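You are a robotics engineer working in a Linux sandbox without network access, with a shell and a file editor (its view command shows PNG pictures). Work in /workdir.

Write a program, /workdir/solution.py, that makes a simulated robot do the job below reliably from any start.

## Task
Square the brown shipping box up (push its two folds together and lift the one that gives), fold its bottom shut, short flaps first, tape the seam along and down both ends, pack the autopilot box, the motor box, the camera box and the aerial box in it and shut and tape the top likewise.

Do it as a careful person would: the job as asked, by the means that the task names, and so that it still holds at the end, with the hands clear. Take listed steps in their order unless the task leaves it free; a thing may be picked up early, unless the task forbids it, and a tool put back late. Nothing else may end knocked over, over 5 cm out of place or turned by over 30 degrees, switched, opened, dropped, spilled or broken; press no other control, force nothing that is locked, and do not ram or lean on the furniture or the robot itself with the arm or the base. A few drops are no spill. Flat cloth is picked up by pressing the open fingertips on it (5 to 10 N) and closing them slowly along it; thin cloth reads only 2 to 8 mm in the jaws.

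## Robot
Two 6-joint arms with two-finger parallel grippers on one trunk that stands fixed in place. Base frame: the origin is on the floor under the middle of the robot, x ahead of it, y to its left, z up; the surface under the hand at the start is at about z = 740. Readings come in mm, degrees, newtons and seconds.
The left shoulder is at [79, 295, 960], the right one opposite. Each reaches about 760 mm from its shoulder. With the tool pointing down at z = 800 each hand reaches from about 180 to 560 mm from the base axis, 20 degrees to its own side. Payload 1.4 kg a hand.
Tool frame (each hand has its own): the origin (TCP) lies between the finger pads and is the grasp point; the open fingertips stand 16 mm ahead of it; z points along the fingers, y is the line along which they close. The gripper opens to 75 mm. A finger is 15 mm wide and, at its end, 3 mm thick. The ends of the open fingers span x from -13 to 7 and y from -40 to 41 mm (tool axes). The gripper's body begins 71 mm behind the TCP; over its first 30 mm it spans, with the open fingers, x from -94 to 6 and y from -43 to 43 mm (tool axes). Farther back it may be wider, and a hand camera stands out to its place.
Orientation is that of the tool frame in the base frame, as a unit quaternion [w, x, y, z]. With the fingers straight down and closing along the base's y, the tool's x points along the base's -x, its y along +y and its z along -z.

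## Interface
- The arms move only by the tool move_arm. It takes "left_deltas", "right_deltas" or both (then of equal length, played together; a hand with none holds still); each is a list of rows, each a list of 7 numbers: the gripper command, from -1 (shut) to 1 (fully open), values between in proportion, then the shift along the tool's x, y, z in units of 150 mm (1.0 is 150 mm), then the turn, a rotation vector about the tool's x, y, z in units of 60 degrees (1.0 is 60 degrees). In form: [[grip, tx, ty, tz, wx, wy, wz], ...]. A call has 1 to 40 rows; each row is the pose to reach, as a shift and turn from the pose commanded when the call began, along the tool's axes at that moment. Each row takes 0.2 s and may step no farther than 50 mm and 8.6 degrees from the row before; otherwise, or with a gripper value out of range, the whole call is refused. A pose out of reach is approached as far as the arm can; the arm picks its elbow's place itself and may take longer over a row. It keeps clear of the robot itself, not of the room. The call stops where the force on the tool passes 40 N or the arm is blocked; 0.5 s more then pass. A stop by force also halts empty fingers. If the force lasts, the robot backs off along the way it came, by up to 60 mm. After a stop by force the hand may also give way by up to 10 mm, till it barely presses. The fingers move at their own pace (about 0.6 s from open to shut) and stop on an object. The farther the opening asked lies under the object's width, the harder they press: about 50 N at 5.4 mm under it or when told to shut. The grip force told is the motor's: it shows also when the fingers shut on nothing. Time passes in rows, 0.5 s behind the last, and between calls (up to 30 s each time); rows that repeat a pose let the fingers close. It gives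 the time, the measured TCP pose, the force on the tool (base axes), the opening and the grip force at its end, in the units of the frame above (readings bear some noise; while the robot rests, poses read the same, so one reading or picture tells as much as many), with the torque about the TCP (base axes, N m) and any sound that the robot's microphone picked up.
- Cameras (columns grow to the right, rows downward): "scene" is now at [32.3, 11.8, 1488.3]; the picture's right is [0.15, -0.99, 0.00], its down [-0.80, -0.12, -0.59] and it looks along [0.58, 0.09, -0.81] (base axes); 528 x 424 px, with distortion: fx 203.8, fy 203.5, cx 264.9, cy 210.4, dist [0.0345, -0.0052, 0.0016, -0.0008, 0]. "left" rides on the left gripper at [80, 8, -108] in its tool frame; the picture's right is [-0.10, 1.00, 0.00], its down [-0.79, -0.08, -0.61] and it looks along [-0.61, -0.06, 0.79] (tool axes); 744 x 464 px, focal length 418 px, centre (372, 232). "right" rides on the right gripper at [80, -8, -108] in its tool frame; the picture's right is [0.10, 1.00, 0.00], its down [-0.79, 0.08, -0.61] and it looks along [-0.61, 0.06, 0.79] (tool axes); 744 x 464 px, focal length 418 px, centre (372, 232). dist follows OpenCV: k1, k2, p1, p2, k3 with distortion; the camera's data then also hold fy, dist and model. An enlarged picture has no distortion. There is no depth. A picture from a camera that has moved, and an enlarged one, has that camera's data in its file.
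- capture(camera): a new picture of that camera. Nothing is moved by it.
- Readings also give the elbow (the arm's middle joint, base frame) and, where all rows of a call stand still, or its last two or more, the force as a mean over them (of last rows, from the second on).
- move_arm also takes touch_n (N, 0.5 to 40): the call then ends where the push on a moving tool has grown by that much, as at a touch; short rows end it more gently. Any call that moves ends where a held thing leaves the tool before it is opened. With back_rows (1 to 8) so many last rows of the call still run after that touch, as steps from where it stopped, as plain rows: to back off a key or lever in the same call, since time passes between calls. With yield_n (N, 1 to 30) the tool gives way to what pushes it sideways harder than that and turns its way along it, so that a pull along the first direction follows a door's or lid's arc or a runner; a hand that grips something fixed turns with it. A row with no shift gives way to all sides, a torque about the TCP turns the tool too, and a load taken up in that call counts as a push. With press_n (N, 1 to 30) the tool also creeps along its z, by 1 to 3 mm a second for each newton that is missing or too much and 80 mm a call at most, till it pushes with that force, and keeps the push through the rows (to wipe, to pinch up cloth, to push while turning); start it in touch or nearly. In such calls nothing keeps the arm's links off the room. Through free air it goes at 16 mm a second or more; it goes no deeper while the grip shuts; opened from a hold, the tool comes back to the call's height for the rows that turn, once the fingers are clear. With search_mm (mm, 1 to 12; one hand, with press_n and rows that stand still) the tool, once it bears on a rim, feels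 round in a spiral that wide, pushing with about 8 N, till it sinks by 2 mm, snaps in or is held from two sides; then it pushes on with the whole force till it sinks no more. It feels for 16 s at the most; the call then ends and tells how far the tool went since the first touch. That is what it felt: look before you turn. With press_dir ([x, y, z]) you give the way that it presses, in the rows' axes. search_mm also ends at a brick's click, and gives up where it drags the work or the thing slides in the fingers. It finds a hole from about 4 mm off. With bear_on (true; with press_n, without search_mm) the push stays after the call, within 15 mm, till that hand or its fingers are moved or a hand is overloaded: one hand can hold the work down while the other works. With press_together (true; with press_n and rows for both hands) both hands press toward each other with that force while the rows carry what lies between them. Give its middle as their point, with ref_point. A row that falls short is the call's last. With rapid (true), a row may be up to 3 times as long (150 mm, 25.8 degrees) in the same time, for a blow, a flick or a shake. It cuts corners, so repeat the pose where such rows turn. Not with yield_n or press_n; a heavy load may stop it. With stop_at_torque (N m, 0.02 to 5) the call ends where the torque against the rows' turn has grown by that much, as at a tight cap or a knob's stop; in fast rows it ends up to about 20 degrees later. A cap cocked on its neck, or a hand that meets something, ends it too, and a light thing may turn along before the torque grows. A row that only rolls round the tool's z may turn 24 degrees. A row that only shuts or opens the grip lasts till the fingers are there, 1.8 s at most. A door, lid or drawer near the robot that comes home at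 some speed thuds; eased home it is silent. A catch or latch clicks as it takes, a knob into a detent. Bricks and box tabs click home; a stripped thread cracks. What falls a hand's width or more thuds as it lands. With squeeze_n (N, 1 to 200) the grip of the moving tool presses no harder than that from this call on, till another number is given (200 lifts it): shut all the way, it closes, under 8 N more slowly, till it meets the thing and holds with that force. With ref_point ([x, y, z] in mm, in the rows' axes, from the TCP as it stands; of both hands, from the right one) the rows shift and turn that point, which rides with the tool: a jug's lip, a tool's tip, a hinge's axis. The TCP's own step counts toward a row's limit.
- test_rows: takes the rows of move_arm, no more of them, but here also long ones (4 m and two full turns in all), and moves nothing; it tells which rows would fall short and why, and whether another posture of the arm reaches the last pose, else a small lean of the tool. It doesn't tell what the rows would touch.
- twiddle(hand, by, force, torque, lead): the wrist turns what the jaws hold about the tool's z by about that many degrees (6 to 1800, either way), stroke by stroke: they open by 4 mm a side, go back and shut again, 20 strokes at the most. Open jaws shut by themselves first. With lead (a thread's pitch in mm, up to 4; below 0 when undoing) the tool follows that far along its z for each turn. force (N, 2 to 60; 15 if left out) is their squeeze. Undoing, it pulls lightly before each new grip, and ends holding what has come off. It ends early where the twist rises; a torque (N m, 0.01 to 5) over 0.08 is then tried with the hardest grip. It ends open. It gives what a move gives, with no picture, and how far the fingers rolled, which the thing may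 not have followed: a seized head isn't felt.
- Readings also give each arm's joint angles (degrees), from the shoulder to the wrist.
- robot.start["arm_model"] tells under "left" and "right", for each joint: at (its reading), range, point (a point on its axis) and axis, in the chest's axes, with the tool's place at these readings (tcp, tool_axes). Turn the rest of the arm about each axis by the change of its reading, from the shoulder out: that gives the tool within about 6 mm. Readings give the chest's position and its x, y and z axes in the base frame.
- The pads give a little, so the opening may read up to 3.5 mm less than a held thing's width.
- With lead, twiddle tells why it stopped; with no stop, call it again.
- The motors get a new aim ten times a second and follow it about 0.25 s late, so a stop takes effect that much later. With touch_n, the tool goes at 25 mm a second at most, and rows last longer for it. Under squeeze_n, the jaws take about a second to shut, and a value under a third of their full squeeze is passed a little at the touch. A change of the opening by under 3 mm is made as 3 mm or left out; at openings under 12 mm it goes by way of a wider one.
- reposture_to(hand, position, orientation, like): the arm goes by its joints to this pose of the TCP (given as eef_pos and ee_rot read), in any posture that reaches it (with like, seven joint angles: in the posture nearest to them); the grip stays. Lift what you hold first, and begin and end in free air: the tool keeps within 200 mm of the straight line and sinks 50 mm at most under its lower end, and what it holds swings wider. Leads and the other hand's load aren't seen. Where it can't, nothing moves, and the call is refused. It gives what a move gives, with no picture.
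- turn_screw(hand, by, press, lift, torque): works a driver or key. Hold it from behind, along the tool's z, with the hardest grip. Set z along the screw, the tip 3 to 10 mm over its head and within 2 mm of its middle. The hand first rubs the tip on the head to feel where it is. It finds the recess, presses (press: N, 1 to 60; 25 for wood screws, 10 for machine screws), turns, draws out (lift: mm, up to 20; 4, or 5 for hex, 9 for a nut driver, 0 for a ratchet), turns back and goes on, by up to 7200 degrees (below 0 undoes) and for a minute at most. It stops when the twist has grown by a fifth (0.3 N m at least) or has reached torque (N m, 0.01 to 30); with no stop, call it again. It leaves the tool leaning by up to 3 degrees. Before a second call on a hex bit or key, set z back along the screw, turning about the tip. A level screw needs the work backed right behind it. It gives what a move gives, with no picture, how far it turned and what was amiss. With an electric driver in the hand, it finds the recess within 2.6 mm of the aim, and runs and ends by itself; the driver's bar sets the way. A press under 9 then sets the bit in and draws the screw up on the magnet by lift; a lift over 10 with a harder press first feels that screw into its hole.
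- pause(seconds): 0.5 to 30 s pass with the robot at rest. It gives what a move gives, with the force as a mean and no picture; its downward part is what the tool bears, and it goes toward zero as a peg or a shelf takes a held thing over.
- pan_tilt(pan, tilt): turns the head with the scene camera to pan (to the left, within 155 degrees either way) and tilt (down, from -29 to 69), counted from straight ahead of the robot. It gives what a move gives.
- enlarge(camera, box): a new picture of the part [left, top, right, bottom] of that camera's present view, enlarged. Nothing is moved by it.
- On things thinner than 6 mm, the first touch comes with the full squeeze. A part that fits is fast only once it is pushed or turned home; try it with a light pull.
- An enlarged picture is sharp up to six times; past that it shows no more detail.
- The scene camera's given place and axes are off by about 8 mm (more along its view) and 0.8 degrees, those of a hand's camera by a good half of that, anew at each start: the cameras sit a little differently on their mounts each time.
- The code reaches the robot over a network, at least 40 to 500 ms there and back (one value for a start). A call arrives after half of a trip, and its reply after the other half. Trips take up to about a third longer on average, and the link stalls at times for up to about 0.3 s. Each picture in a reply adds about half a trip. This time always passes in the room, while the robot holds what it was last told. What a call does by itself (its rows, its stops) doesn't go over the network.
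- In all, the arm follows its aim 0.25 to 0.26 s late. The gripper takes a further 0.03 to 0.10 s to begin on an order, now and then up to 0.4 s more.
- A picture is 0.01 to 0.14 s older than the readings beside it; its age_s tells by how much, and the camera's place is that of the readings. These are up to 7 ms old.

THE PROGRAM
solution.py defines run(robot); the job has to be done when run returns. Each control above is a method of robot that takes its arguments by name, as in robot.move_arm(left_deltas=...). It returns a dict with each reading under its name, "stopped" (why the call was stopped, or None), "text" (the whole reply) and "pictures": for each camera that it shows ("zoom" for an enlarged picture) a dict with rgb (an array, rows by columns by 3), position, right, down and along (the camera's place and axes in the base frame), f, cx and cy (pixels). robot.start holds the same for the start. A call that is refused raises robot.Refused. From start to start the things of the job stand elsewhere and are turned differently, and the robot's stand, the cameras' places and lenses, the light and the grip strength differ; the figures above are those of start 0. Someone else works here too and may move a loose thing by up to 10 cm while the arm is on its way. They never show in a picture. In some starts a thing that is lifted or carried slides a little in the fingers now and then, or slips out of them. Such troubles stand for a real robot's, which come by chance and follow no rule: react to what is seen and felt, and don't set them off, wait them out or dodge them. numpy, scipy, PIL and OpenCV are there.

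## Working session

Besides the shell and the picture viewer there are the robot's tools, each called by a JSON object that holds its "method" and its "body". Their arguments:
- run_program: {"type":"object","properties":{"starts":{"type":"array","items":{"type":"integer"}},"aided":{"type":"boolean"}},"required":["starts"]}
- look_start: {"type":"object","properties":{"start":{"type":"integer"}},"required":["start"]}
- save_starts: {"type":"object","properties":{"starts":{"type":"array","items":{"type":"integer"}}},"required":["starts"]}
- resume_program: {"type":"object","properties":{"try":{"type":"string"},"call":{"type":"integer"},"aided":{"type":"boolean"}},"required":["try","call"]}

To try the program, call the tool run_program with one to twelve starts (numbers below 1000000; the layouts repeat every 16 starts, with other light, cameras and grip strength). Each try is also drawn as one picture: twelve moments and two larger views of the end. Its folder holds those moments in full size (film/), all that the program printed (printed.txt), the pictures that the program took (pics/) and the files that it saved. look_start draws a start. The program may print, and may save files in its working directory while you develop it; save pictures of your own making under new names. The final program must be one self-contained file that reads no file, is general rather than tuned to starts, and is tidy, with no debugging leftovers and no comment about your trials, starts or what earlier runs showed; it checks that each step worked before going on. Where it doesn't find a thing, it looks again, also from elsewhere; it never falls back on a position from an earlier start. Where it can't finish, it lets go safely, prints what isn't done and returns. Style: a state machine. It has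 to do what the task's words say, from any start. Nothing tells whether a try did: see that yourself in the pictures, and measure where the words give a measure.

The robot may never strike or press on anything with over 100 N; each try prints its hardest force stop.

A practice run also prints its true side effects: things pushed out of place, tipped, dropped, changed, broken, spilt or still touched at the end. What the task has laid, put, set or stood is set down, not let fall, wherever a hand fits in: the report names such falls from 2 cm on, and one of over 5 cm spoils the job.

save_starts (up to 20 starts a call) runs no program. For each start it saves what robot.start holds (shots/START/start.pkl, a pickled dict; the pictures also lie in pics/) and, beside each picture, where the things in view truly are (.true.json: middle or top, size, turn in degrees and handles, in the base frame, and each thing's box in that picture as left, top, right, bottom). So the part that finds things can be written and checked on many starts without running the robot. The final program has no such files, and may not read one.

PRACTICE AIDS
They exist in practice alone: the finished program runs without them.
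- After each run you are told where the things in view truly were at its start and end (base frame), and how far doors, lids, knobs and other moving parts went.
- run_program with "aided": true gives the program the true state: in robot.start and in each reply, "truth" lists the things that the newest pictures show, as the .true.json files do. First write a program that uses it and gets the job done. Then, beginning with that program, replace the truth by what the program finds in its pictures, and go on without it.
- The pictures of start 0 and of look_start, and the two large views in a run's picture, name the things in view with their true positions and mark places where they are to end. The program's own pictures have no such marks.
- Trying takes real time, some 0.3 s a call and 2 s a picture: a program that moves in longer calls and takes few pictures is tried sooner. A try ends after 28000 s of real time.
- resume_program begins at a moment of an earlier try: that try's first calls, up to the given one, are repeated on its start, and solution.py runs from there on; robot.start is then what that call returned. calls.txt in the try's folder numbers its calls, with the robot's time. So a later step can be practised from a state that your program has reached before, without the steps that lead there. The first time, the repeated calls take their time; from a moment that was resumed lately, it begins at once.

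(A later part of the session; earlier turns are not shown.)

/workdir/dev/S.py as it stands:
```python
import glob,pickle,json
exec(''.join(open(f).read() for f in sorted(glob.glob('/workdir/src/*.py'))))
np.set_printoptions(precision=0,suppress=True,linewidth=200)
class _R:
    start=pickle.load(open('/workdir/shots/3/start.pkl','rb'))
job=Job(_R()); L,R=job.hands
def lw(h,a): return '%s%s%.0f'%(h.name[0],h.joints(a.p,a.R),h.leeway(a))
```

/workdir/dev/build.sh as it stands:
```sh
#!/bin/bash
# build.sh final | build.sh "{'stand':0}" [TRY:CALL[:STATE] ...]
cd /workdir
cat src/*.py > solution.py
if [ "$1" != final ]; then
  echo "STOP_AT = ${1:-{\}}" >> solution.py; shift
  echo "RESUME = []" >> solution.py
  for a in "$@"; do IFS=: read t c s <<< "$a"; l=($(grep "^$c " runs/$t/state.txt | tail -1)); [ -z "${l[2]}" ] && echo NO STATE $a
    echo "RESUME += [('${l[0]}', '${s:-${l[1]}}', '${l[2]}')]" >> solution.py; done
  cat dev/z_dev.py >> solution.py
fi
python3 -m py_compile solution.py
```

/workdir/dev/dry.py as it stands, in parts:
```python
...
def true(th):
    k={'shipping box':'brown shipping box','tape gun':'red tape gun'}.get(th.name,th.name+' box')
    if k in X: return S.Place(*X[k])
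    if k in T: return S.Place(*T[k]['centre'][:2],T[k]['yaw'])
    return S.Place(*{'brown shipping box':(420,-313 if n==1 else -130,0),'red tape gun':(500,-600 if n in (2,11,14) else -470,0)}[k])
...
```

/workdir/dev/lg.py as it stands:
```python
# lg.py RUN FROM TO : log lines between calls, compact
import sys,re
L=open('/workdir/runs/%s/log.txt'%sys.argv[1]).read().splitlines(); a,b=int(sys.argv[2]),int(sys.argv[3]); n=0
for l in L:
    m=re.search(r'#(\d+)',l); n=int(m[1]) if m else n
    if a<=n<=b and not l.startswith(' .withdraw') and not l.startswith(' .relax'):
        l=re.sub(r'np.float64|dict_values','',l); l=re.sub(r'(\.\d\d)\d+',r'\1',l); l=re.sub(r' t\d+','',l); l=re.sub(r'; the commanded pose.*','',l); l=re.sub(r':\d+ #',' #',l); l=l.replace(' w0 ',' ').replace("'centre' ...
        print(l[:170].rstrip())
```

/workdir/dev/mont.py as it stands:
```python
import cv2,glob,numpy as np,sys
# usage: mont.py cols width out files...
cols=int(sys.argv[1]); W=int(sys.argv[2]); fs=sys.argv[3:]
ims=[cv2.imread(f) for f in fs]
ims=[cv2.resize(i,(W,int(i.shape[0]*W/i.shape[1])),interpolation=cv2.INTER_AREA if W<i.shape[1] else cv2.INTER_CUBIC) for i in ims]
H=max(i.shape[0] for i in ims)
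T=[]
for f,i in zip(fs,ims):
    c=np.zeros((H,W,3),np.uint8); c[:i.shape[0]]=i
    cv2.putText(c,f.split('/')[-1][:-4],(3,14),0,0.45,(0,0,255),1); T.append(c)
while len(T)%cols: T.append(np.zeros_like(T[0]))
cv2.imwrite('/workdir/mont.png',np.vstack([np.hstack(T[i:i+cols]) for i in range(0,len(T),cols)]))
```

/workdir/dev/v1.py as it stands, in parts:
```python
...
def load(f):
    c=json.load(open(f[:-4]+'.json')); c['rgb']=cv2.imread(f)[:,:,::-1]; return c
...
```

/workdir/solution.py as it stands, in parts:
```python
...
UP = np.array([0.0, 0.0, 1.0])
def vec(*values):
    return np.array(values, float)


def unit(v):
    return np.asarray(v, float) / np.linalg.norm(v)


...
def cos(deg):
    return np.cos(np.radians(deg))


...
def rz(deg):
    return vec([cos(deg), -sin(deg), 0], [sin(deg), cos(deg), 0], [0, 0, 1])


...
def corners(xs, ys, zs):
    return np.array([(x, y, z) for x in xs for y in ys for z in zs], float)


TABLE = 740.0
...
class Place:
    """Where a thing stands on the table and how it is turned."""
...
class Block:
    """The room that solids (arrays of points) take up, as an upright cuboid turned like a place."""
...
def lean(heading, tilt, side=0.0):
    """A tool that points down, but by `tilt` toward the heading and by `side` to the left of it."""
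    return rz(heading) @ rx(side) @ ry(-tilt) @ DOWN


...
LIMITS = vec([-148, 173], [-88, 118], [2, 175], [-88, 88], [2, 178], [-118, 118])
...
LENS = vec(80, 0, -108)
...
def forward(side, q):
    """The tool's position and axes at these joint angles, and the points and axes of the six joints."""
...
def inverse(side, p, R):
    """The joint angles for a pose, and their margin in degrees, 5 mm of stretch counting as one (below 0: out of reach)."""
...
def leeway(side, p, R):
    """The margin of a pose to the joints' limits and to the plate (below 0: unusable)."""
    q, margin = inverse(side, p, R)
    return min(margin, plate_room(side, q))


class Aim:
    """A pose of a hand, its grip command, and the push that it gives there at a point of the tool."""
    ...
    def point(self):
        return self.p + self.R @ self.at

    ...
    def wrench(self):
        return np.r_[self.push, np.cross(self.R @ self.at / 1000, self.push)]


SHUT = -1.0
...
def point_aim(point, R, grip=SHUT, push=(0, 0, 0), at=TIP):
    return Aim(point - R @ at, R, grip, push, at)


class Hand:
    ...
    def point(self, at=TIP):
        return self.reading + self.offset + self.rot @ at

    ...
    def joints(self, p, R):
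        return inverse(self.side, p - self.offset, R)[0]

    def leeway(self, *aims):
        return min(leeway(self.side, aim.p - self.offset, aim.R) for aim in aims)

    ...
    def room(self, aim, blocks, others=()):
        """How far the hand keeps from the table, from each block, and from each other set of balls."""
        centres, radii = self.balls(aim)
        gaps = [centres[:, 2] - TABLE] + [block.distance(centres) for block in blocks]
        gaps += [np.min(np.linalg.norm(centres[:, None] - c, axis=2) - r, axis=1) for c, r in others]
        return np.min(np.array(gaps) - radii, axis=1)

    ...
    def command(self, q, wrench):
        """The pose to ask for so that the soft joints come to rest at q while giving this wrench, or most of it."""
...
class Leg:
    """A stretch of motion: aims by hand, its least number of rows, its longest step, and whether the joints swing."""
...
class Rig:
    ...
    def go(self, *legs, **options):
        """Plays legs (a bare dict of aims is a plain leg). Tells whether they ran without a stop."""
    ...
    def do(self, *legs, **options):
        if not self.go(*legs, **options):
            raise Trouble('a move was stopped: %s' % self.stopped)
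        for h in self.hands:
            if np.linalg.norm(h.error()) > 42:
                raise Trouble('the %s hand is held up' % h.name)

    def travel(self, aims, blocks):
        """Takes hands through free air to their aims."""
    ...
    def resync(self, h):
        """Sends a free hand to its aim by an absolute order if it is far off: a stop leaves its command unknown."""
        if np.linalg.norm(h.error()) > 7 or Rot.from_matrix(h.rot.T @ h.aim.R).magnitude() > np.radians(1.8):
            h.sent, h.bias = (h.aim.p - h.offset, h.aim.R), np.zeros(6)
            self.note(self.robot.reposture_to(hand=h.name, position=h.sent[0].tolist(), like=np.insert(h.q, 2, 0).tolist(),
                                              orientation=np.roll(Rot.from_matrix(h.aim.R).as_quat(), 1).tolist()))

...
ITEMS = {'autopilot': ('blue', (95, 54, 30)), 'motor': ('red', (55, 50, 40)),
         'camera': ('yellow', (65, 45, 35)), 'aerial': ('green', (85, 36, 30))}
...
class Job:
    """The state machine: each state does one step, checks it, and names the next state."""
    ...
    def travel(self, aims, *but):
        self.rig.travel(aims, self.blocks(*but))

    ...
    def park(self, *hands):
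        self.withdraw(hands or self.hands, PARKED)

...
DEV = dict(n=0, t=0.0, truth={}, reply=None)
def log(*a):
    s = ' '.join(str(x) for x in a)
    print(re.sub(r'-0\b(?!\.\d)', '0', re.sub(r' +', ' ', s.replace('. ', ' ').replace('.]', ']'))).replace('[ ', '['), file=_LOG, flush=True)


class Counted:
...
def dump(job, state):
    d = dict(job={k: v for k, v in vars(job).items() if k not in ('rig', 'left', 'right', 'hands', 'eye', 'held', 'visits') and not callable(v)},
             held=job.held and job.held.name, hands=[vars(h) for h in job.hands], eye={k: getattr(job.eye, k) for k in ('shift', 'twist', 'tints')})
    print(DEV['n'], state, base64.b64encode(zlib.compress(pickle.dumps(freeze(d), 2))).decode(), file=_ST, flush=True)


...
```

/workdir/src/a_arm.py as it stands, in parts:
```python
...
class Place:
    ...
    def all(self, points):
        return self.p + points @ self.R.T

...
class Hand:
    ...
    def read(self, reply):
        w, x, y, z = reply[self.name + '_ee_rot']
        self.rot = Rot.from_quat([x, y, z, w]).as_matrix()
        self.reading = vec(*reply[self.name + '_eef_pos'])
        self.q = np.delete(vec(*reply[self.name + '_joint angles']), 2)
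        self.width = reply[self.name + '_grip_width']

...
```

```bash
cd /workdir; python3 dev/lg.py 067_start1 0 112 | grep -v "tip #\|\.put\|\.pick"
```

```text
== calibrate #0
 .calibrate #3 L[371 80 965] e[1 0 0] r0 F[2 0 0] R[371 -161 965] e[1 -1 0] r1 F[0 1 0]
 .calibrate #6 L[531 62 851] e[1 2 1] r0 F[-6 1 1] R[532 -138 852] e[2 2 2] r0 F[-6 -1 1]
 .calibrate #9 L[351 60 847] e[1 0 -3] r0 F[4 -1 0] R[351 -138 851] e[1 2 1] r0 F[3 -2 -1]
 .calibrate #12 L[417 232 849] e[-3 2 -1] r1 F[-3 -2 -1] R[419 -311 848] e[-1 -1 -2] r0 F[-4 1 1]
 cal 8 shift [-1.9 -2.4 6.5] twist [-0.1 -0.2 0.6] off [0.1 0.8 -1.1] [0.3 -0.4 0.1] res [1 -1 0 -1 0 -5 -2 1 7 0 1 1 -7 4 0 0]
== survey #14
 see #18 tape ok [0.81] (412 -642 -20) err(-8 11 0)
 see #20 shipping ok [0.92] (525 -268 178) [2 76] err(147 0 -1)
 see #21 autopilot ok [0.97] (308 18 104) err(1 3 -1)
 see #22 motor ok [0.97] (241 -91 83) err(-2 2 -1)
 see #23 camera ok [0.92] (407 37 122) err(0 2 -4)
 see #24 aerial ok [0.93] (555 53 58) err(-1 0 -2)
== clear #25
 see #27 autopilot ok [0.97] (308 18 105) err(1 3 0)
 see #28 motor ok [0.97] (241 -90 82) err(-2 3 -2)
 see #29 camera ok [0.92] (407 37 123) err(0 2 -3)
 see #30 aerial ok [0.93] (555 53 59) err(-1 0 -1)
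 hand #33 aerial [0.97] vs scene (12 -12 3) err(12 -12 2) dz [2]
== clear #41
 see #43 autopilot ok [0.97] (308 18 105) err(1 3 0)
 see #44 motor ok [0.97] (241 -90 83) err(-2 3 -1)
 see #45 camera ok [0.92] (407 37 123) err(0 2 -3)
 see #46 aerial ok [0.87, 0.87] (283 289 -91) err(4 16 -1)
 hand #49 camera [0.95] vs scene (1 -30 -1) err(0 -28 -4) dz [-12]
== clear #55
 see #57 autopilot ok [0.97] (307 18 104) err(0 3 -1)
 see #58 motor ok [0.97] (241 -90 83) err(-2 3 -1)
 see #59 camera ok [0.94] (364 255 -89) err(3 2 0)
 see #60 aerial ok [0.88] (283 289 -91) err(4 16 -1)
 hand #63 autopilot [0.95] vs scene (-10 -26 0) err(-9 -23 0) dz [3]
== clear #69
 see #71 autopilot ok [0.96] (453 259 -92) err(4 2 -1)
 see #72 motor ok [0.97] (241 -90 83) err(-2 3 -1)
 see #73 camera ok [0.94] (364 255 -89) err(3 2 0)
 see #74 aerial ok [0.88] (283 289 -91) err(4 16 -1)
 hand #77 motor [0.88] vs scene (-13 -12 7) err(-15 -9 6) dz [23]
== clear #83
 see #85 autopilot ok [0.96] (452 259 -92) err(3 2 -1)
 see #86 motor ok [0.91, 0.9] (292 221 -102) err(8 4 -10)
 see #87 camera ok [0.92] (364 255 -90) err(3 2 -1)
 see #88 aerial ok [0.83] (285 308 -88) err(4 18 -1)
== drag #88
 see #90 shipping ok [0.9] (375 -264 359) [2 76] err(-3 4 0)
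 .drag #91 L[372 -173 788] e[0 1 3] r0 F[-4 7 1] R[529 -358 786] e[1 -1 1] r0 F[-7 0 0]
 see #92 shipping ok [0.89] (377 -263 359) [2 76] err(-1 5 0)
 .drag #93 L[459 -78 752] e[0 0 0] r0 F[-1 1 1] R[450 -319 754] e[0 0 0] r0 F[-2 0 1] STOP stopped in row 16 (left hand): the force on the tool passed its limit at 40 N (
!! Trouble a move was stopped: stopped in row 16 (left hand): the force on the tool passed its limit at 40 N (the readings are from after the stop)
== let_go #93
 .draw_back #95 L[441 -61 805] e[-3 3 -7] r1 F[3 -3 0]
 .draw_back #96 R[445 -319 813] e[-2 0 -6] r1 F[-1 0 -2]
== drag #96
 see #99 shipping ok [0.91, 0.94] (375 -158 320) [2 76] err(-3 3 0)
 .drag #100 L[325 -120 788] e[0 -4 3] r1 F[2 -2 1] R[537 -296 780] e[-3 0 -5] r1 F[-4 0 0]
 see #101 shipping ok [0.91] (376 -158 320) [2 76] err(-2 3 0)
 .drag #102 L[451 13 787] e[-1 1 -3] r1 F[0 0 -1] R[459 -267 785] e[-2 1 -5] r1 F[5 0 -1]
== drag #102
 see #104 shipping ok [0.9, 0.91] (434 -64 273) [2 76] err(-1 1 0)
 .drag #105 L[340 -4 784] e[-1 -1 -1] r1 F[-4 5 2] R[531 -272 780] e[-3 2 -5] r1 F[-4 0 0]
 see #106 shipping ok [0.92] (436 -60 272) [2 76] err(1 5 -1)
 .drag #107 L[368 17 788] e[0 2 -2] r0 F[1 -2 -1] R[543 -262 781] e[-5 3 -9] r2 F[0 1 -1]
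== drag #107
 see #109 shipping ok [0.89] (465 -45 268) [2 76] err(-2 2 -1)
== square #109
 .square #110 L[466 81 782] e[1 -1 2] r0 F[-4 1 1] R[447 -327 778] e[-4 2 -2] r1 F[-1 0 1]
 see #111 shipping ok [0.9] (465 -45 268) [2 76] err(-2 2 -1)
 .square #112 L[466 81 756] e[0 -2 2] r0 F[-2 0 1] R[447 -327 752] e[-4 2 -2] r1 F[2 0 0]
```

```bash
cd /workdir; python3 dev/lg.py 067_start6 0 400 | grep -v "tip #\|\.put\|\.pick\|draw_back" | grep -A12 "== drag" | head -50; echo; python3 dev/lg.py 067_start5 0 400 | grep -A22 "== stand"
```

```text
== drag #143
 see #145 shipping ok [0.79, 0.85] (281 -171 -76) [2 76] err(2 -8 0)
 .drag #146 L[265 -111 785] e[-1 -4 0] r0 F[-2 5 -1] R[332 -379 786] e[-1 0 1] r0 F[0 1 2]
 see #147 shipping ok [0.77, 0.78] (314 -177 -90) [2 76] err(35 -14 -14)
!! Moved the shipping box has been moved [('drag', 1115), ('approach', 878)]
== let_go #147
== drag #150
 see #152 shipping ok [0.8, 0.83] (282 -170 -76) [2 76] err(3 -7 0)
 .drag #153 L[264 -107 786] e[-3 -1 1] r0 F[0 0 1] R[333 -378 784] e[1 1 -1] r0 F[-2 0 0]
 see #154 shipping ok [0.75, 0.78] (314 -177 -90) [2 76] err(35 -14 -14)
!! Moved the shipping box has been moved [('drag', 1115), ('approach', 878)]
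== let_go #154
== drag #157
 see #159 shipping ok [0.79, 0.83] (282 -170 -76) [2 76] err(3 -7 0)
 .drag #160 L[267 -109 782] e[0 -2 -3] r1 F[-3 6 0] R[333 -379 784] e[0 0 -1] r0 F[-1 -1 2]
 see #161 shipping ok [0.76, 0.77] (314 -173 -90) [2 76] err(35 -10 -14)
!! Moved the shipping box has been moved [('drag', 1115), ('approach', 878)]
== end #161

== stand #168
 .stand #169 L[376 153 822] e[-1 1 0] r1 F[0 0 3] w50 R[351 -192 819] e[-2 1 -3] r1 F[0 0 4] w50
 see #170 shipping ok [0.89] (486 -29 266) [90 76] err(-3 7 1) leftW=92
 .stand #171 L[352 103 797] e[-4 1 0] r1 F[1 1 2] w50 R[338 -139 795] e[-2 1 -2] r1 F[0 -2 2] w50
 .stand #174 L[405 83 799] e[5 -5 2] r2 F[0 1 1] w50 R[386 -133 796] e[1 0 -1] r0 F[0 -1 2] w50
 .stand #176 L[401 87 792] e[0 -1 -5] r1 F[0 0 1] w2 R[387 -131 797] e[2 2 0] r1 F[-1 -1 0] w3
 .stand #177 L[380 88 944] e[5 1 5] r2 F[-1 2 0] w2 R[380 -135 941] e[12 0 2] r3 F[-2 -1 -2] w3
 .stand #178 L[384 85 948] e[0 -1 3] r0 F[2 -1 1] w14
 .stand #180 L[383 87 945] e[-1 0 0] r0 F[1 0 1]
 .stand #181 R[377 -136 945] e[1 -1 0] r0 F[2 1 1] w14
 .stand #182 R[377 -137 946] e[1 -2 0] r0 F[1 0 0] w3
 .stand #183 L[410 85 968] e[1 -1 0] r1 F[-3 0 -1] R[428 -136 980] e[20 0 12] r6 F[-1 -1 2] w3
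 .stand #185 L[397 85 1006] e[-1 -1 -2] r1 F[-4 3 -3] w30 R[383 -136 1003] e[-15 0 -5] r5 F[-3 -2 -2] w30
== check_stand #185
 outlines [(0.84), (0.65)]
 see #188 shipping ok [0.84] (358 -17 255) [177 0 0 0] err(-6 1 1) leftW=90
== short_flaps #188
 see #190 shipping ok [0.84] (358 -17 255) [177 0 0 0] err(-6 1 1) leftW=90
 .short_flaps #191 L[397 138 975] e[2 1 0] r0 F[-4 -1 -2] R[311 -168 975] e[1 0 0] r0 F[0 -2 0]
 see #192 shipping ok [0.83] (357 -17 255) [177 0 0 0] err(-7 1 1) leftW=90
 .short_flaps #193 L[385 107 972] e[-1 1 1] r0 F[3 2 2] R[320 -136 966] e[1 1 -5] r0 F[0 -1 2]
 .short_flaps #197 L[384 40 898] e[10 -20 35] r7 F[-1 4 18] R[337 -94 877] e[5 -3 13] r1 F[2 1 2]
 depths [(19.05), (40.28)]
```

```bash
cd /workdir; cat dev/e20.py dev/fit1.py dev/fit2.py; ls -d runs/050*; ls runs/050_start0 runs/050_start0/pics | head -30; python3 -c "
import json;d=json.load(open('shots/3/pics/000_left.true.json')) if 0 else None
import glob;f=sorted(glob.glob('shots/3/pics/*left*true*'))[0];print(f,open(f).read()[:1500])"
```

```text
def run(robot):
    robot, rig = begin(robot); L, R = rig.hands
    rng=np.random.default_rng(1)
    def look():
        return {t['name'].split()[0]:t for t in robot.capture(camera='scene')['truth'] if t['name'].split()[0] in ('camera','motor','aerial','autopilot')}
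    def grasp_frame(h,P,yaw):
        best=None
        for k in (0,180):
            for lean in (0,15,30,45):
              for d in (1,-1):
                Rr=rz(yaw+k)@ry(-lean*d)@DOWN
                m=min(ik(h.name,P,Rr)[1],ik(h.name,P+UP*90,Rr)[1],12)-lean*.1-100*near_stand(h.name,ik(h.name,P,Rr)[0])
                if best is None or m>best[0]: best=(m,Rr)
        return best
    def pick(h,t):
        P=np.array(t['centre'],float)+UP*6; m,Rr=grasp_frame(h,P,t['yaw'])
        rig.go({h:Aim(P+UP*90,Rr,1),'swing':1}); rig.settle(h); rig.go({h:Aim(P),'step':15}); rig.settle(h)
        rig.go({h:Aim(grip=-1),'rows':5},{h:Aim(P+UP*90)}); show(rig,'picked')
    rig.go({L:Aim(np.array([300,330,1000.]),DOWN),R:Aim(np.array([300,-330,1000.]),DOWN),'swing':1})
    T=look(); log(T)
    order=sorted(T,key=lambda n:-grasp_frame(L,np.array(T[n]['centre'],float)+UP*6,T[n]['yaw'])[0])
    a,b=order[:2]
    pick(L,T[a]); P=np.array([400,-40,T[a]['centre'][2]+16.])
    rig.go({L:Aim(P+UP*90,rz(-30)@ry(-20)@DOWN),'swing':1}); 
    z=L.aim.R; g=grasp_frame(L,np.array(T[a]['centre'],float)+UP*6,T[a]['yaw'])[1]
    best=max(range(-180,180,10),key=lambda y:ik('left',P,rz(y)@g)[1]); Rr=rz(best)@g
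    rig.go({L:Aim(P+UP*90,Rr),'swing':1},{L:Aim(P),'step':15},{L:Aim(grip=1),'rows':3},{L:Aim(P+UP*90)},{L:Aim(np.array([300,330,1000.]),DOWN),'swing':1})
    T=look(); pick(R,T[a]); rig.go({R:Aim(np.array([330,-300,1000.]),DOWN),'swing':1}); pick(L,T[b])
    rig.go({L:Aim(np.array([330,300,1000.]),DOWN),'swing':1})
    data=[]
    def sample(h):
        while True:
            p=np.array([rng.uniform(300,560),h.side*rng.uniform(90,330),rng.uniform(860,1020)])
            Rr=rz(rng.uniform(-70,20)*h.side)@ry(-rng.uniform(0,85))@rx(rng.uniform(-35,10)*h.side)@DOWN@rz(rng.uniform(-100,100))
            q,m=ik(h.name,p,Rr)
            if m<5 or h.side*(p-Rr[:,2]*170)[1]<130: continue
            w=way(h.name,h.aim,Aim(p,Rr),True)
            if all(not near_stand(h.name,ik(h.name,*w(s))[0]) and w(s)[0][2]>850 and w(s)[0][0]<570 and h.side*w(s)[0][1]>80 and ik(h.name,*w(s))[1]>1 for s in np.linspace(0,1,12)): return Aim(p,Rr)
    for i in range(45):
        rig.go({L:sample(L),R:sample(R),'swing':1})
        T=look()
        data.append([(h.q,h.pos,h.rot,T.get(n),ik(h.name,*h.sent)[0],rig.reply['stopped']) for h,n in ((L,b),(R,a))])
    pickle.dump(data,open('data.pkl','wb')); log(data[-1])
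import sys,pickle; sys.path.insert(0,'dev')
from base import *
from scipy.optimize import least_squares
np.set_printoptions(precision=2,suppress=True,linewidth=170)
def pts(h,q):
    p,R,(sh,el,w4,w5)=fk(h,q)
    return [(1.3,(sh+el)/2),(0.9,(el+w4)/2),(0.45,(w4+w5)/2),(0.4,w5+R@[30,0,20]),(0.75,p+R@[-25,0,-90])]
def tau(h,q):
    U=lambda q:sum(m*9.81*c[2]/1000 for m,c in pts(h,q))
    return np.array([-(U(q+0.01*np.eye(6)[j])-U(q))/np.radians(0.01) for j in range(6)])
if __name__=='__main__':
  for run in sys.argv[1:]:
    D=pickle.load(open(f'runs/{run}/data.pkl','rb'))
    for k,h in enumerate(('left','right')):
        d=[x[k] for x in D if x[k][3]]
        Q=np.array([x[0] for x in d]); C=np.array([x[3]['centre'] for x in d]); T=np.array([tau(h,q) for q in Q]); S=np.array([x[4] for x in d])
        print(run,h,len(d),'fk-vs-read',np.abs([fk(h,x[0])[0]-x[1] for x in d]).max(0), 'tau',T.mean(0),T.std(0))
        def res(x,mode):
            o=x[:3]; r=[]
            for q,c,t,s in zip(Q,C,T,S):
                dq=np.zeros(6)
                if mode>=1: dq+=x[3:9]
                if mode>=2: dq+=x[9:15]*t
                if mode>=3: dq+=x[15:21]*np.tanh(t/0.05)
                if mode>=4: dq+=x[21:27]*np.sign(s-q)
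                p,R,_=fk(h,q+dq); r+=list(p+R@o-c)
            return np.r_[r,x[3:]*0.15]
        for mode in range(5):
            s=least_squares(res,np.zeros(27),args=(mode,)); r=s.fun[:3*len(d)].reshape(-1,3)
            print('  mode',mode,'rms',r.std(0),'mean',r.mean(0),'o',s.x[:3],*[s.x[3+6*i:9+6*i] for i in range(mode)])
import sys,pickle; sys.path.insert(0,'dev')
from fit1 import *
np.set_printoptions(precision=0)
for run in sys.argv[1:]:
    D=pickle.load(open(f'runs/{run}/data.pkl','rb'))
    for k,h in enumerate(('left','right')):
        d=[x[k] for x in D if x[k][3]]
        E=np.array([x[2].T@(np.array(x[3]['centre'])-x[1]) for x in d])
        print(run,h)
        for j in range(3): print(' '.join('%3d'%round(v) for v in E[:,j]))
        if k==1 and run.endswith('0'): print(d[3][3])
runs/050_start0
runs/050_start3
runs/050_start0:
calls.txt
data.pkl
film
film.png
log.txt
pics
printed.txt
solution.py
state.txt

runs/050_start0/pics:
000_left.json
000_left.png
000_right.json
000_right.png
000_scene.json
000_scene.png
002_scene.json
002_scene.png
016_scene.json
016_scene.png
042_scene.json
042_scene.png
044_scene.json
044_scene.png
046_scene.json
046_scene.png
048_scene.json
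048_scene.png
shots/3/pics/000_left.true.json {"time_s": 0.0, "things": [{"name": "brown shipping box", "centre": [433.0, -64.0, 742.0], "size": [220.0, 101.0, 4.0], "yaw": -90.0, "tilt": 0, "foot_top_z": [740.0, 743.0], "box": [117, 103, 170, 213]}, {"name": "autopilot box", "centre": [334.0, 151.0, 755.0], "size": [95.0, 54.0, 30.0], "yaw": 113.0, "tilt": 0, "foot_top_z": [740.0, 770.0], "box": [147, 0, 319, 107]}, {"name": "brown shipping box inside", "top": [389.0, -64.0, 818.0], "size": [208.0, 138.0], "yaw": -90.0}, {"name": "motor box", "centre": [576.0, 230.0, 760.0], "size": [55.0, 50.0, 40.0], "yaw": 79.0, "tilt": 0, "foot_top_z": [740.0, 780.0], "box": [341, 252, 403, 318]}, {"name": "camera box", "centre": [478.0, 144.0, 757.0], "size": [65.0, 45.0, 35.0], "yaw": 5.0, "tilt": 0, "foot_top_z": [740.0, 775.0], "box": [228, 166, 305, 250]}, {"name": "aerial box", "centre": [615.0, 132.0, 755.0], "size": [85.0, 36.0, 30.0], "yaw": -86.0, "tilt": 0, "foot_top_z": [740.0, 770.0], "box": [276, 287, 326, 333]}, {"name": "brown shipping box front bottom flap", "centre": [344.0, -64.0, 742.0], "handles": [[315.0, -29.0, 742.0]], "moves": "turns", "axis": [0.0, 1.0, 0.0], "pivot": [383.0, -64.0, 742.0], "now": 0.0, "shut_open": [90.0, 0.0], "box": [0, 0, 118, 106]}, {"name": "brown shipping box left bottom flap", "centre": [348.0, -29.0, 748.0], "handles": [[319.0, -53.0, 749.0]], "moves": "turns", "axis": [0.0, -1.0, 0.03], "pivot": [386.0, -29.0, 748.0], "now": 0.0, "shut_open": [90.0, 0.0], "box": [0, 2, 119, 121]}, 
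```

```bash
cd /workdir; cat > dev/x1.py <<'E'

def run(robot):
    job = Job(Counted(robot)); rig = job.rig; L, R = job.hands; robot = rig.robot
    rng = np.random.default_rng(5)
    job.park()
    T = [t for t in robot.capture(camera='scene')['truth'] if t['name'].split()[0] in ITEMS]
    C = np.array([t['centre'] for t in T]); mid = C.mean(axis=0)
    guard = [Block(Place(0, 0, 0), [corners((100, 900), (-900, 900), (740, 800))]), Block(Place(0, 0, 0), [corners((640, 900), (-900, 900), (740, 1100))])]
    along = {1: unit([-0.61, -0.06, 0.79]), -1: unit([-0.61, 0.06, 0.79])}
    data = []
    for h in (L, R):
        n = 0
        while n < 36:
            q = rng.uniform(LIMITS[:, 0], LIMITS[:, 1]); q[0] = rng.uniform(-10, 75)
            p, Rr = forward(h.side, q)[:2]
            cam = p + Rr @ LENS; d = C - cam; dist = np.linalg.norm(d, axis=1)
            if p[0] < 230 or p[2] < 840 or p[2] > 1120 or dist.mean() > 480 or p[1] * h.side < -120: continue
            if np.min(d @ (Rr @ along[h.side]) / dist) < cos(40) or (mid - cam) @ (Rr @ along[h.side]) / np.linalg.norm(mid - cam) < cos(20): continue
            aim = Aim(p, Rr, 1.0)
            if h.leeway(aim) < 5 or not np.allclose(h.joints(p, Rr), q, atol=1) or np.min(h.room(aim, guard)) < 20: continue
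            q0 = h.q
            try: rig.travel({h: aim}, guard)
            except Trouble as e: log('no', e); rig.resync(h); continue
            r = robot.capture(camera=h.name); pic = r['pictures'][h.name]
            data.append(dict(side=h.side, q=h.q, q0=q0, p=h.reading, R=h.rot, sent=inverse(h.side, *h.sent)[0], truth=r['truth'], pic={k: v for k, v in pic.items() if k != 'rgb'}))
            n += 1
        job.park(h)
    pickle.dump(data, open('data.pkl', 'wb'))
    spot = vec(400, 265, TABLE)
    if np.min(np.linalg.norm(C - spot, axis=1)) < 130: return
    for tilt, roll, step in ((42, -90, 1), (42, 0, 1), (20, 0, 2), (52, -90, 3)):
        tool = lean(-8, tilt) @ rz(roll)
        pin = lambda z, f=0: {L: point_aim(spot + UP * z, tool, SHUT, -UP * f)}
        job.travel(pin(60)); rig.resync(L); rig.do(Leg(pin(-4, 2), step=10)); level = L.point()[2] - TABLE
        for f in range(5, 26, step):
            sent = L.command(L.joints(pin(level)[L].p, tool), pin(level, f)[L].wrench())
            ok = rig.go(pin(level, f))
            if not ok: log('STOP', f, rig.stopped, 'd%.0f' % np.linalg.norm(sent[0] - before), inverse(1, *sent)[0] - qb); break
            before, qb = L.reading, L.q
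            log(tilt, roll, f, 'd%.0f' % np.linalg.norm(L.sent[0] - L.reading), inverse(1, *L.sent)[0] - L.q, np.round(DEV['reply']['left_contact_force']))
        rig.go(Leg(pin(level + 5), rows=4), pin(60))
E
cat > dev/x.sh <<'E'
#!/bin/bash
cd /workdir; dev/build.sh "{}"; cat $1 >> solution.py; python3 -m py_compile solution.py
E
chmod +x dev/x.sh; dev/x.sh dev/x1.py
```

```text
(no output)
```

{"method": "run_program", "body": {"starts": [1,2,14], "aided": true}}

```text
start 1: the program crashed; ended at 335 s after 152 calls; force stops 1, the hardest at 56 N; side effects: none; picture: runs/068_start1/film.png
truly, at the start (base frame, mm): autopilot box middle [307.0, 15.0, 755.0], turned -75.0 degrees; brown shipping box inside top [377.0, -313.0, 818.0], turned -1.0 degrees; motor box middle [243.0, -93.0, 760.0], turned -96.0 degrees; camera box middle [407.0, 35.0, 757.0], turned 126.0 degrees; aerial box middle [556.0, 53.0, 755.0], turned -120.0 degrees; brown shipping box left wall middle [343.0, -268.0, 748.0], turned to 2.0 degrees (shut 90.0, open 0.0); brown shipping box left bottom flap middle [341.0, -353.0, 748.0], turned to 0.0 degrees (shut 90.0, open 0.0); brown shipping box left top flap middle [344.0, -183.0, 748.0], turned to 0.0 degrees (shut 90.0, open 0.0); brown shipping box front bottom flap middle [376.0, -357.0, 742.0], turned to 0.0 degrees (shut 90.0, open 0.0); brown shipping box front top flap middle [379.0, -179.0, 742.0], turned to 0.0 degrees (shut 90.0, open 0.0); brown shipping box back wall middle [528.0, -270.0, 751.0], turned to 178.0 degrees (shut 90.0, open 0.0); brown shipping box back bottom flap middle [526.0, -359.0, 751.0], turned to 0.0 degrees (shut 90.0, open 0.0); brown shipping box back top flap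 middle [529.0, -182.0, 751.0], turned to 0.0 degrees (shut 90.0, open 0.0); red tape gun middle [420.0, -653.0, 769.0], turned -20.0 degrees
truly, at the end (base frame, mm): autopilot box middle [307.0, 15.0, 755.0], turned -75.0 degrees; brown shipping box inside top [377.0, -313.0, 818.0], turned -1.0 degrees; motor box middle [243.0, -93.0, 760.0], turned -96.0 degrees; camera box middle [407.0, 35.0, 757.0], turned 126.0 degrees; aerial box middle [556.0, 53.0, 755.0], turned -120.0 degrees; brown shipping box left bottom flap middle [341.0, -353.0, 748.0], turned to 0.0 degrees (shut 90.0, open 0.0); brown shipping box front bottom flap middle [376.0, -357.0, 742.0], turned to 0.0 degrees (shut 90.0, open 0.0); brown shipping box left wall middle [343.0, -268.0, 748.0], turned to 2.0 degrees (shut 90.0, open 0.0); brown shipping box front top flap middle [379.0, -179.0, 742.0], turned to 0.0 degrees (shut 90.0, open 0.0); brown shipping box left top flap middle [344.0, -183.0, 748.0], turned to 0.0 degrees (shut 90.0, open 0.0)
truly, parts that move: brown shipping box left wall turns from 90 (shut) to 0 (open) degrees: 2 at the start, 2 to 2 on the way, 2 at the end; brown shipping box left bottom flap turns from 90 (shut) to 0 (open) degrees: 0 at the start, 0 to 0 on the way, 0 at the end; brown shipping box left top flap turns from 90 (shut) to 0 (open) degrees: 0 at the start, 0 to 0 on the way, 0 at the end; brown shipping box front bottom flap turns from 90 (shut) to 0 (open) degrees: 0 at the start, 0 to 0 on the way, 0 at the end; brown shipping box front top flap turns from 90 (shut) to 0 (open) degrees: 0 at the start, 0 to 0 on the way, 0 at the end; brown shipping box back wall turns from 90 (shut) to 0 (open) degrees: 178 at the start, 178 to 178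 on the way, 178 at the end; brown shipping box back bottom flap turns from 90 (shut) to 0 (open) degrees: 0 at the start, 0 to 0 on the way, 0 at the end; brown shipping box back top flap turns from 90 (shut) to 0 (open) degrees: 0 at the start, 0 to 0 on the way, 0 at the end
Traceback (most recent call last):
  File "solution.py", line 1966, in run
    job.travel(pin(60)); rig.resync(L); rig.do(Leg(pin(-4, 2), step=10)); level = L.point()[2] - TABLE
                                        ~~~~~~^^^^^^^^^^^^^^^^^^^^^^^^^^
  File "solution.py", line 371, in do
    raise Trouble('a move was stopped: %s' % self.stopped)
<run_path>.Trouble: a move was stopped: stopped in row 7 (left hand): the force on the tool passed its limit at 56 N (the readings are from after the stop); the commanded pose is now the measured one

start 2: the program crashed; ended at 297 s after 150 calls; force stops 1, the hardest at 40 N; side effects: none; picture: runs/068_start2/film.png
truly, at the start (base frame, mm): brown shipping box middle [433.0, -257.0, 742.0], turned -90.0 degrees; autopilot box middle [479.0, 141.0, 755.0], turned -3.0 degrees; brown shipping box inside top [389.0, -258.0, 818.0], turned -90.0 degrees; motor box middle [324.0, 155.0, 760.0], turned 19.0 degrees; camera box middle [385.0, -77.0, 757.0], turned 33.0 degrees; aerial box middle [539.0, 46.0, 755.0], turned -146.0 degrees; brown shipping box left bottom flap middle [348.0, -223.0, 748.0], turned to 0.0 degrees (shut 90.0, open 0.0); brown shipping box front bottom flap middle [345.0, -258.0, 742.0], turned to 0.0 degrees (shut 90.0, open 0.0); brown shipping box left wall middle [433.0, -222.0, 748.0], turned to 2.0 degrees (shut 90.0, open 0.0); brown shipping box back bottom flap middle [346.0, -408.0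, 751.0], turned to 0.0 degrees (shut 90.0, open 0.0); brown shipping box back wall middle [435.0, -407.0, 751.0], turned to 178.0 degrees (shut 90.0, open 0.0); brown shipping box left top flap middle [518.0, -221.0, 748.0], turned to 0.0 degrees (shut 90.0, open 0.0); brown shipping box front top flap middle [522.0, -257.0, 742.0], turned to 0.0 degrees (shut 90.0, open 0.0); brown shipping box back top flap middle [523.0, -406.0, 751.0], turned to 0.0 degrees (shut 90.0, open 0.0)
truly, at the end (base frame, mm): brown shipping box middle [433.0, -257.0, 742.0], turned -90.0 degrees; autopilot box middle [479.0, 141.0, 755.0], turned -3.0 degrees; brown shipping box inside top [389.0, -258.0, 818.0], turned -90.0 degrees; motor box middle [324.0, 155.0, 760.0], turned 19.0 degrees; camera box middle [385.0, -77.0, 757.0], turned 33.0 degrees; aerial box middle [539.0, 46.0, 755.0], turned -146.0 degrees; brown shipping box back bottom flap middle [346.0, -408.0, 751.0], turned to 0.0 degrees (shut 90.0, open 0.0); brown shipping box back wall middle [435.0, -407.0, 751.0], turned to 178.0 degrees (shut 90.0, open 0.0)
truly, parts that move: brown shipping box left bottom flap turns from 90 (shut) to 0 (open) degrees: 0 at the start, 0 to 0 on the way, 0 at the end; brown shipping box front bottom flap turns from 90 (shut) to 0 (open) degrees: 0 at the start, 0 to 0 on the way, 0 at the end; brown shipping box left wall turns from 90 (shut) to 0 (open) degrees: 2 at the start, 2 to 2 on the way, 2 at the end; brown shipping box back bottom flap turns from 90 (shut) to 0 (open) degrees: 0 at the start, 0 to 0 on the way, 0 at the end; brown shipping box back wall turns from 90 (shut) to 0 (open) degrees: 178 at the start, 178 to 178 on the way, 178 at the end; brown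 shipping box left top flap turns from 90 (shut) to 0 (open) degrees: 0 at the start, 0 to 0 on the way, 0 at the end; brown shipping box front top flap turns from 90 (shut) to 0 (open) degrees: 0 at the start, 0 to 0 on the way, 0 at the end; brown shipping box back top flap turns from 90 (shut) to 0 (open) degrees: 0 at the start, 0 to 0 on the way, 0 at the end
Traceback (most recent call last):
  File "solution.py", line 1966, in run
    job.travel(pin(60)); rig.resync(L); rig.do(Leg(pin(-4, 2), step=10)); level = L.point()[2] - TABLE
                                        ~~~~~~^^^^^^^^^^^^^^^^^^^^^^^^^^
  File "solution.py", line 371, in do
    raise Trouble('a move was stopped: %s' % self.stopped)
<run_path>.Trouble: a move was stopped: stopped in row 7 (left hand): the force on the tool passed its limit at 40 N (the readings are from after the stop); the commanded pose is now the measured one

start 14: the program crashed; ended at 416 s after 198 calls; force stops 1, the hardest at 40 N; side effects: none; picture: runs/068_start14/film.png
truly, at the start (base frame, mm): brown shipping box middle [536.0, -253.0, 742.0], turned -109.0 degrees; autopilot box middle [379.0, 40.0, 755.0], turned -156.0 degrees; brown shipping box inside top [494.0, -239.0, 818.0], turned -109.0 degrees; motor box middle [500.0, 53.0, 760.0], turned 118.0 degrees; camera box middle [338.0, -90.0, 757.0], turned -161.0 degrees; aerial box middle [565.0, 204.0, 755.0], turned -149.0 degrees; brown shipping box front bottom flap middle [452.0, -224.0, 742.0], turned to 0.0 degrees (shut 90.0, open 0.0); brown shipping box left bottom flap middle [467.0, -192.0, 748.0], turned to 0.0 degrees (shut 90.0, open 0.0); brown shipping box back bottom flap middle [402.0, -365.0, 751.0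], turned to 0.0 degrees (shut 90.0, open 0.0); brown shipping box left wall middle [547.0, -220.0, 748.0], turned to 2.0 degrees (shut 90.0, open 0.0); brown shipping box back wall middle [486.0, -395.0, 751.0], turned to 178.0 degrees (shut 90.0, open 0.0); brown shipping box left top flap middle [627.0, -249.0, 748.0], turned to 0.0 degrees (shut 90.0, open 0.0); brown shipping box front top flap middle [620.0, -283.0, 742.0], turned to 0.0 degrees (shut 90.0, open 0.0); brown shipping box back top flap middle [570.0, -424.0, 751.0], turned to 0.0 degrees (shut 90.0, open 0.0)
truly, at the end (base frame, mm): brown shipping box middle [536.0, -253.0, 742.0], turned -109.0 degrees; autopilot box middle [379.0, 40.0, 755.0], turned -156.0 degrees; brown shipping box inside top [494.0, -239.0, 818.0], turned -109.0 degrees; motor box middle [500.0, 53.0, 760.0], turned 118.0 degrees; camera box middle [338.0, -90.0, 757.0], turned -161.0 degrees; aerial box middle [565.0, 204.0, 755.0], turned -149.0 degrees; brown shipping box back bottom flap middle [402.0, -365.0, 751.0], turned to 0.0 degrees (shut 90.0, open 0.0)
truly, parts that move: brown shipping box front bottom flap turns from 90 (shut) to 0 (open) degrees: 0 at the start, 0 to 0 on the way, 0 at the end; brown shipping box left bottom flap turns from 90 (shut) to 0 (open) degrees: 0 at the start, 0 to 0 on the way, 0 at the end; brown shipping box back bottom flap turns from 90 (shut) to 0 (open) degrees: 0 at the start, 0 to 0 on the way, 0 at the end; brown shipping box left wall turns from 90 (shut) to 0 (open) degrees: 2 at the start, 2 to 2 on the way, 2 at the end; brown shipping box back wall turns from 90 (shut) to 0 (open) degrees: 178 at the start, 178 to 178 on the way, 178 at the end; brown shipping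 box left top flap turns from 90 (shut) to 0 (open) degrees: 0 at the start, 0 to 0 on the way, 0 at the end; brown shipping box front top flap turns from 90 (shut) to 0 (open) degrees: 0 at the start, 0 to 0 on the way, 0 at the end; brown shipping box back top flap turns from 90 (shut) to 0 (open) degrees: 0 at the start, 0 to 0 on the way, 0 at the end
Traceback (most recent call last):
  File "solution.py", line 1966, in run
    job.travel(pin(60)); rig.resync(L); rig.do(Leg(pin(-4, 2), step=10)); level = L.point()[2] - TABLE
                                        ~~~~~~^^^^^^^^^^^^^^^^^^^^^^^^^^
  File "solution.py", line 371, in do
    raise Trouble('a move was stopped: %s' % self.stopped)
<run_path>.Trouble: a move was stopped: stopped in row 7 (left hand): the force on the tool passed its limit at 40 N (the readings are from after the stop); the commanded pose is now the measured one
```

```bash
cd /workdir
cat > dev/pnp.py <<'E'
exec(open('/workdir/dev/S.py').read())
np.set_printoptions(precision=1)
def solve(d):
    pic=d['pic']; o=vec(*pic['position']); Ax=np.column_stack([pic['right'],pic['down'],pic['along']]); f=pic['f']; c=vec(pic['cx'],pic['cy'])
    T=[t for t in d['truth'] if t['name'].split()[0] in ITEMS and 'box' in t]
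    pts=[Place(*t['centre'][:2],t['yaw']).all(corners((-t['size'][0]/2,t['size'][0]/2),(-t['size'][1]/2,t['size'][1]/2),(0,t['size'][2]))) for t in T]
    def res(x):
        Rm=Rot.from_rotvec(np.radians(x[3:])).as_matrix()@Ax; r=[]
        for t,P in zip(T,pts):
            s=(P-o-x[:3])@Rm; px=c+f*s[:,:2]/s[:,2:]; b=np.r_[px.min(0),px.max(0)]; B=vec(*t['box'])
            if B[0]>0 and B[1]>0 and B[2]<743 and B[3]<463: r+=list(b-B)
        return np.r_[r,x*0.002]
    n=len(res(np.zeros(6)))-6
    if n<12: return None
    s=least_squares(res,np.zeros(6),loss='soft_l1',f_scale=0.8); r=s.fun[:n]
    if np.sum(np.abs(r)<1.6)<12: return None
    D=Rot.from_rotvec(np.radians(s.x[3:])).as_matrix()
    p=o+s.x[:3]+D@(d['p']-o); Rr=D@d['R']
    return p,Rr,n,np.median(np.abs(r)),s.x
def load(run):
    out=[]
    for d in pickle.load(open(f'/workdir/runs/{run}/data.pkl','rb')):
        s=solve(d)
        if s: out.append(dict(d,tp=s[0],tR=s[1],n=s[2],med=s[3]))
    return out
E
python3 - <<'E'
exec(open('/workdir/dev/pnp.py').read())
for run in ('068_start1',):
    D=load(run); print(run,len(D))
    for d in D:
        s=d['side']; dq=inverse(s,d['tp'],d['tR'])[0]-inverse(s,d['p'],d['R'])[0]
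        print(s,d['n'],'%.1f'%d['med'],'q',np.round(d['q']).astype(int),'dq',dq,'dp',np.round((d['tp']-d['p'])@d['R']).astype(int),'dr',np.degrees(Rot.from_matrix(d['R'].T@d['tR']).as_rotvec()))
E
```

```text
068_start1 0
```

```bash
cd /workdir; python3 - <<'E'
exec(open('/workdir/dev/pnp.py').read())
D=pickle.load(open(f'/workdir/runs/068_start1/data.pkl','rb')); print(len(D)); d=D[0]; print(d['pic']); print(d['truth'][:3])
E
ls runs/068_start1/pics | head
```

```text
72
{'position': array([ 273. ,  265. , 1012.5]), 'right': array([-0.7,  0.2, -0.7]), 'down': array([ 0.6,  0.7, -0.5]), 'along': array([ 0.3, -0.7, -0.6]), 'f': 417.5, 'cx': 372.0, 'cy': 232.0, 'age_s': 0.043}
[{'name': 'brown shipping box', 'centre': [378.0, -268.0, 742.0], 'size': [220.0, 101.0, 4.0], 'yaw': -1.0, 'tilt': 0, 'foot_top_z': [740.0, 743.0]}, {'name': 'autopilot box', 'centre': [307.0, 15.0, 755.0], 'size': [95.0, 54.0, 30.0], 'yaw': -75.0, 'tilt': 0, 'foot_top_z': [740.0, 770.0]}, {'name': 'brown shipping box inside', 'top': [377.0, -313.0, 818.0], 'size': [208.0, 138.0], 'yaw': -1.0}]
000_left.json
000_left.png
000_right.json
000_right.png
000_scene.json
000_scene.png
002_scene.json
002_scene.png
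004_left.json
004_left.png
```

```bash
cd /workdir; python3 dev/mont.py 3 500 $(ls runs/068_start1/pics/*_left.png | sed -n '2,7p') $(ls runs/068_start2/pics/*_right.png | sed -n '2,4p') $(ls runs/068_start14/pics/*_right.png | sed -n '2,4p')
```

```text
(no output)
```

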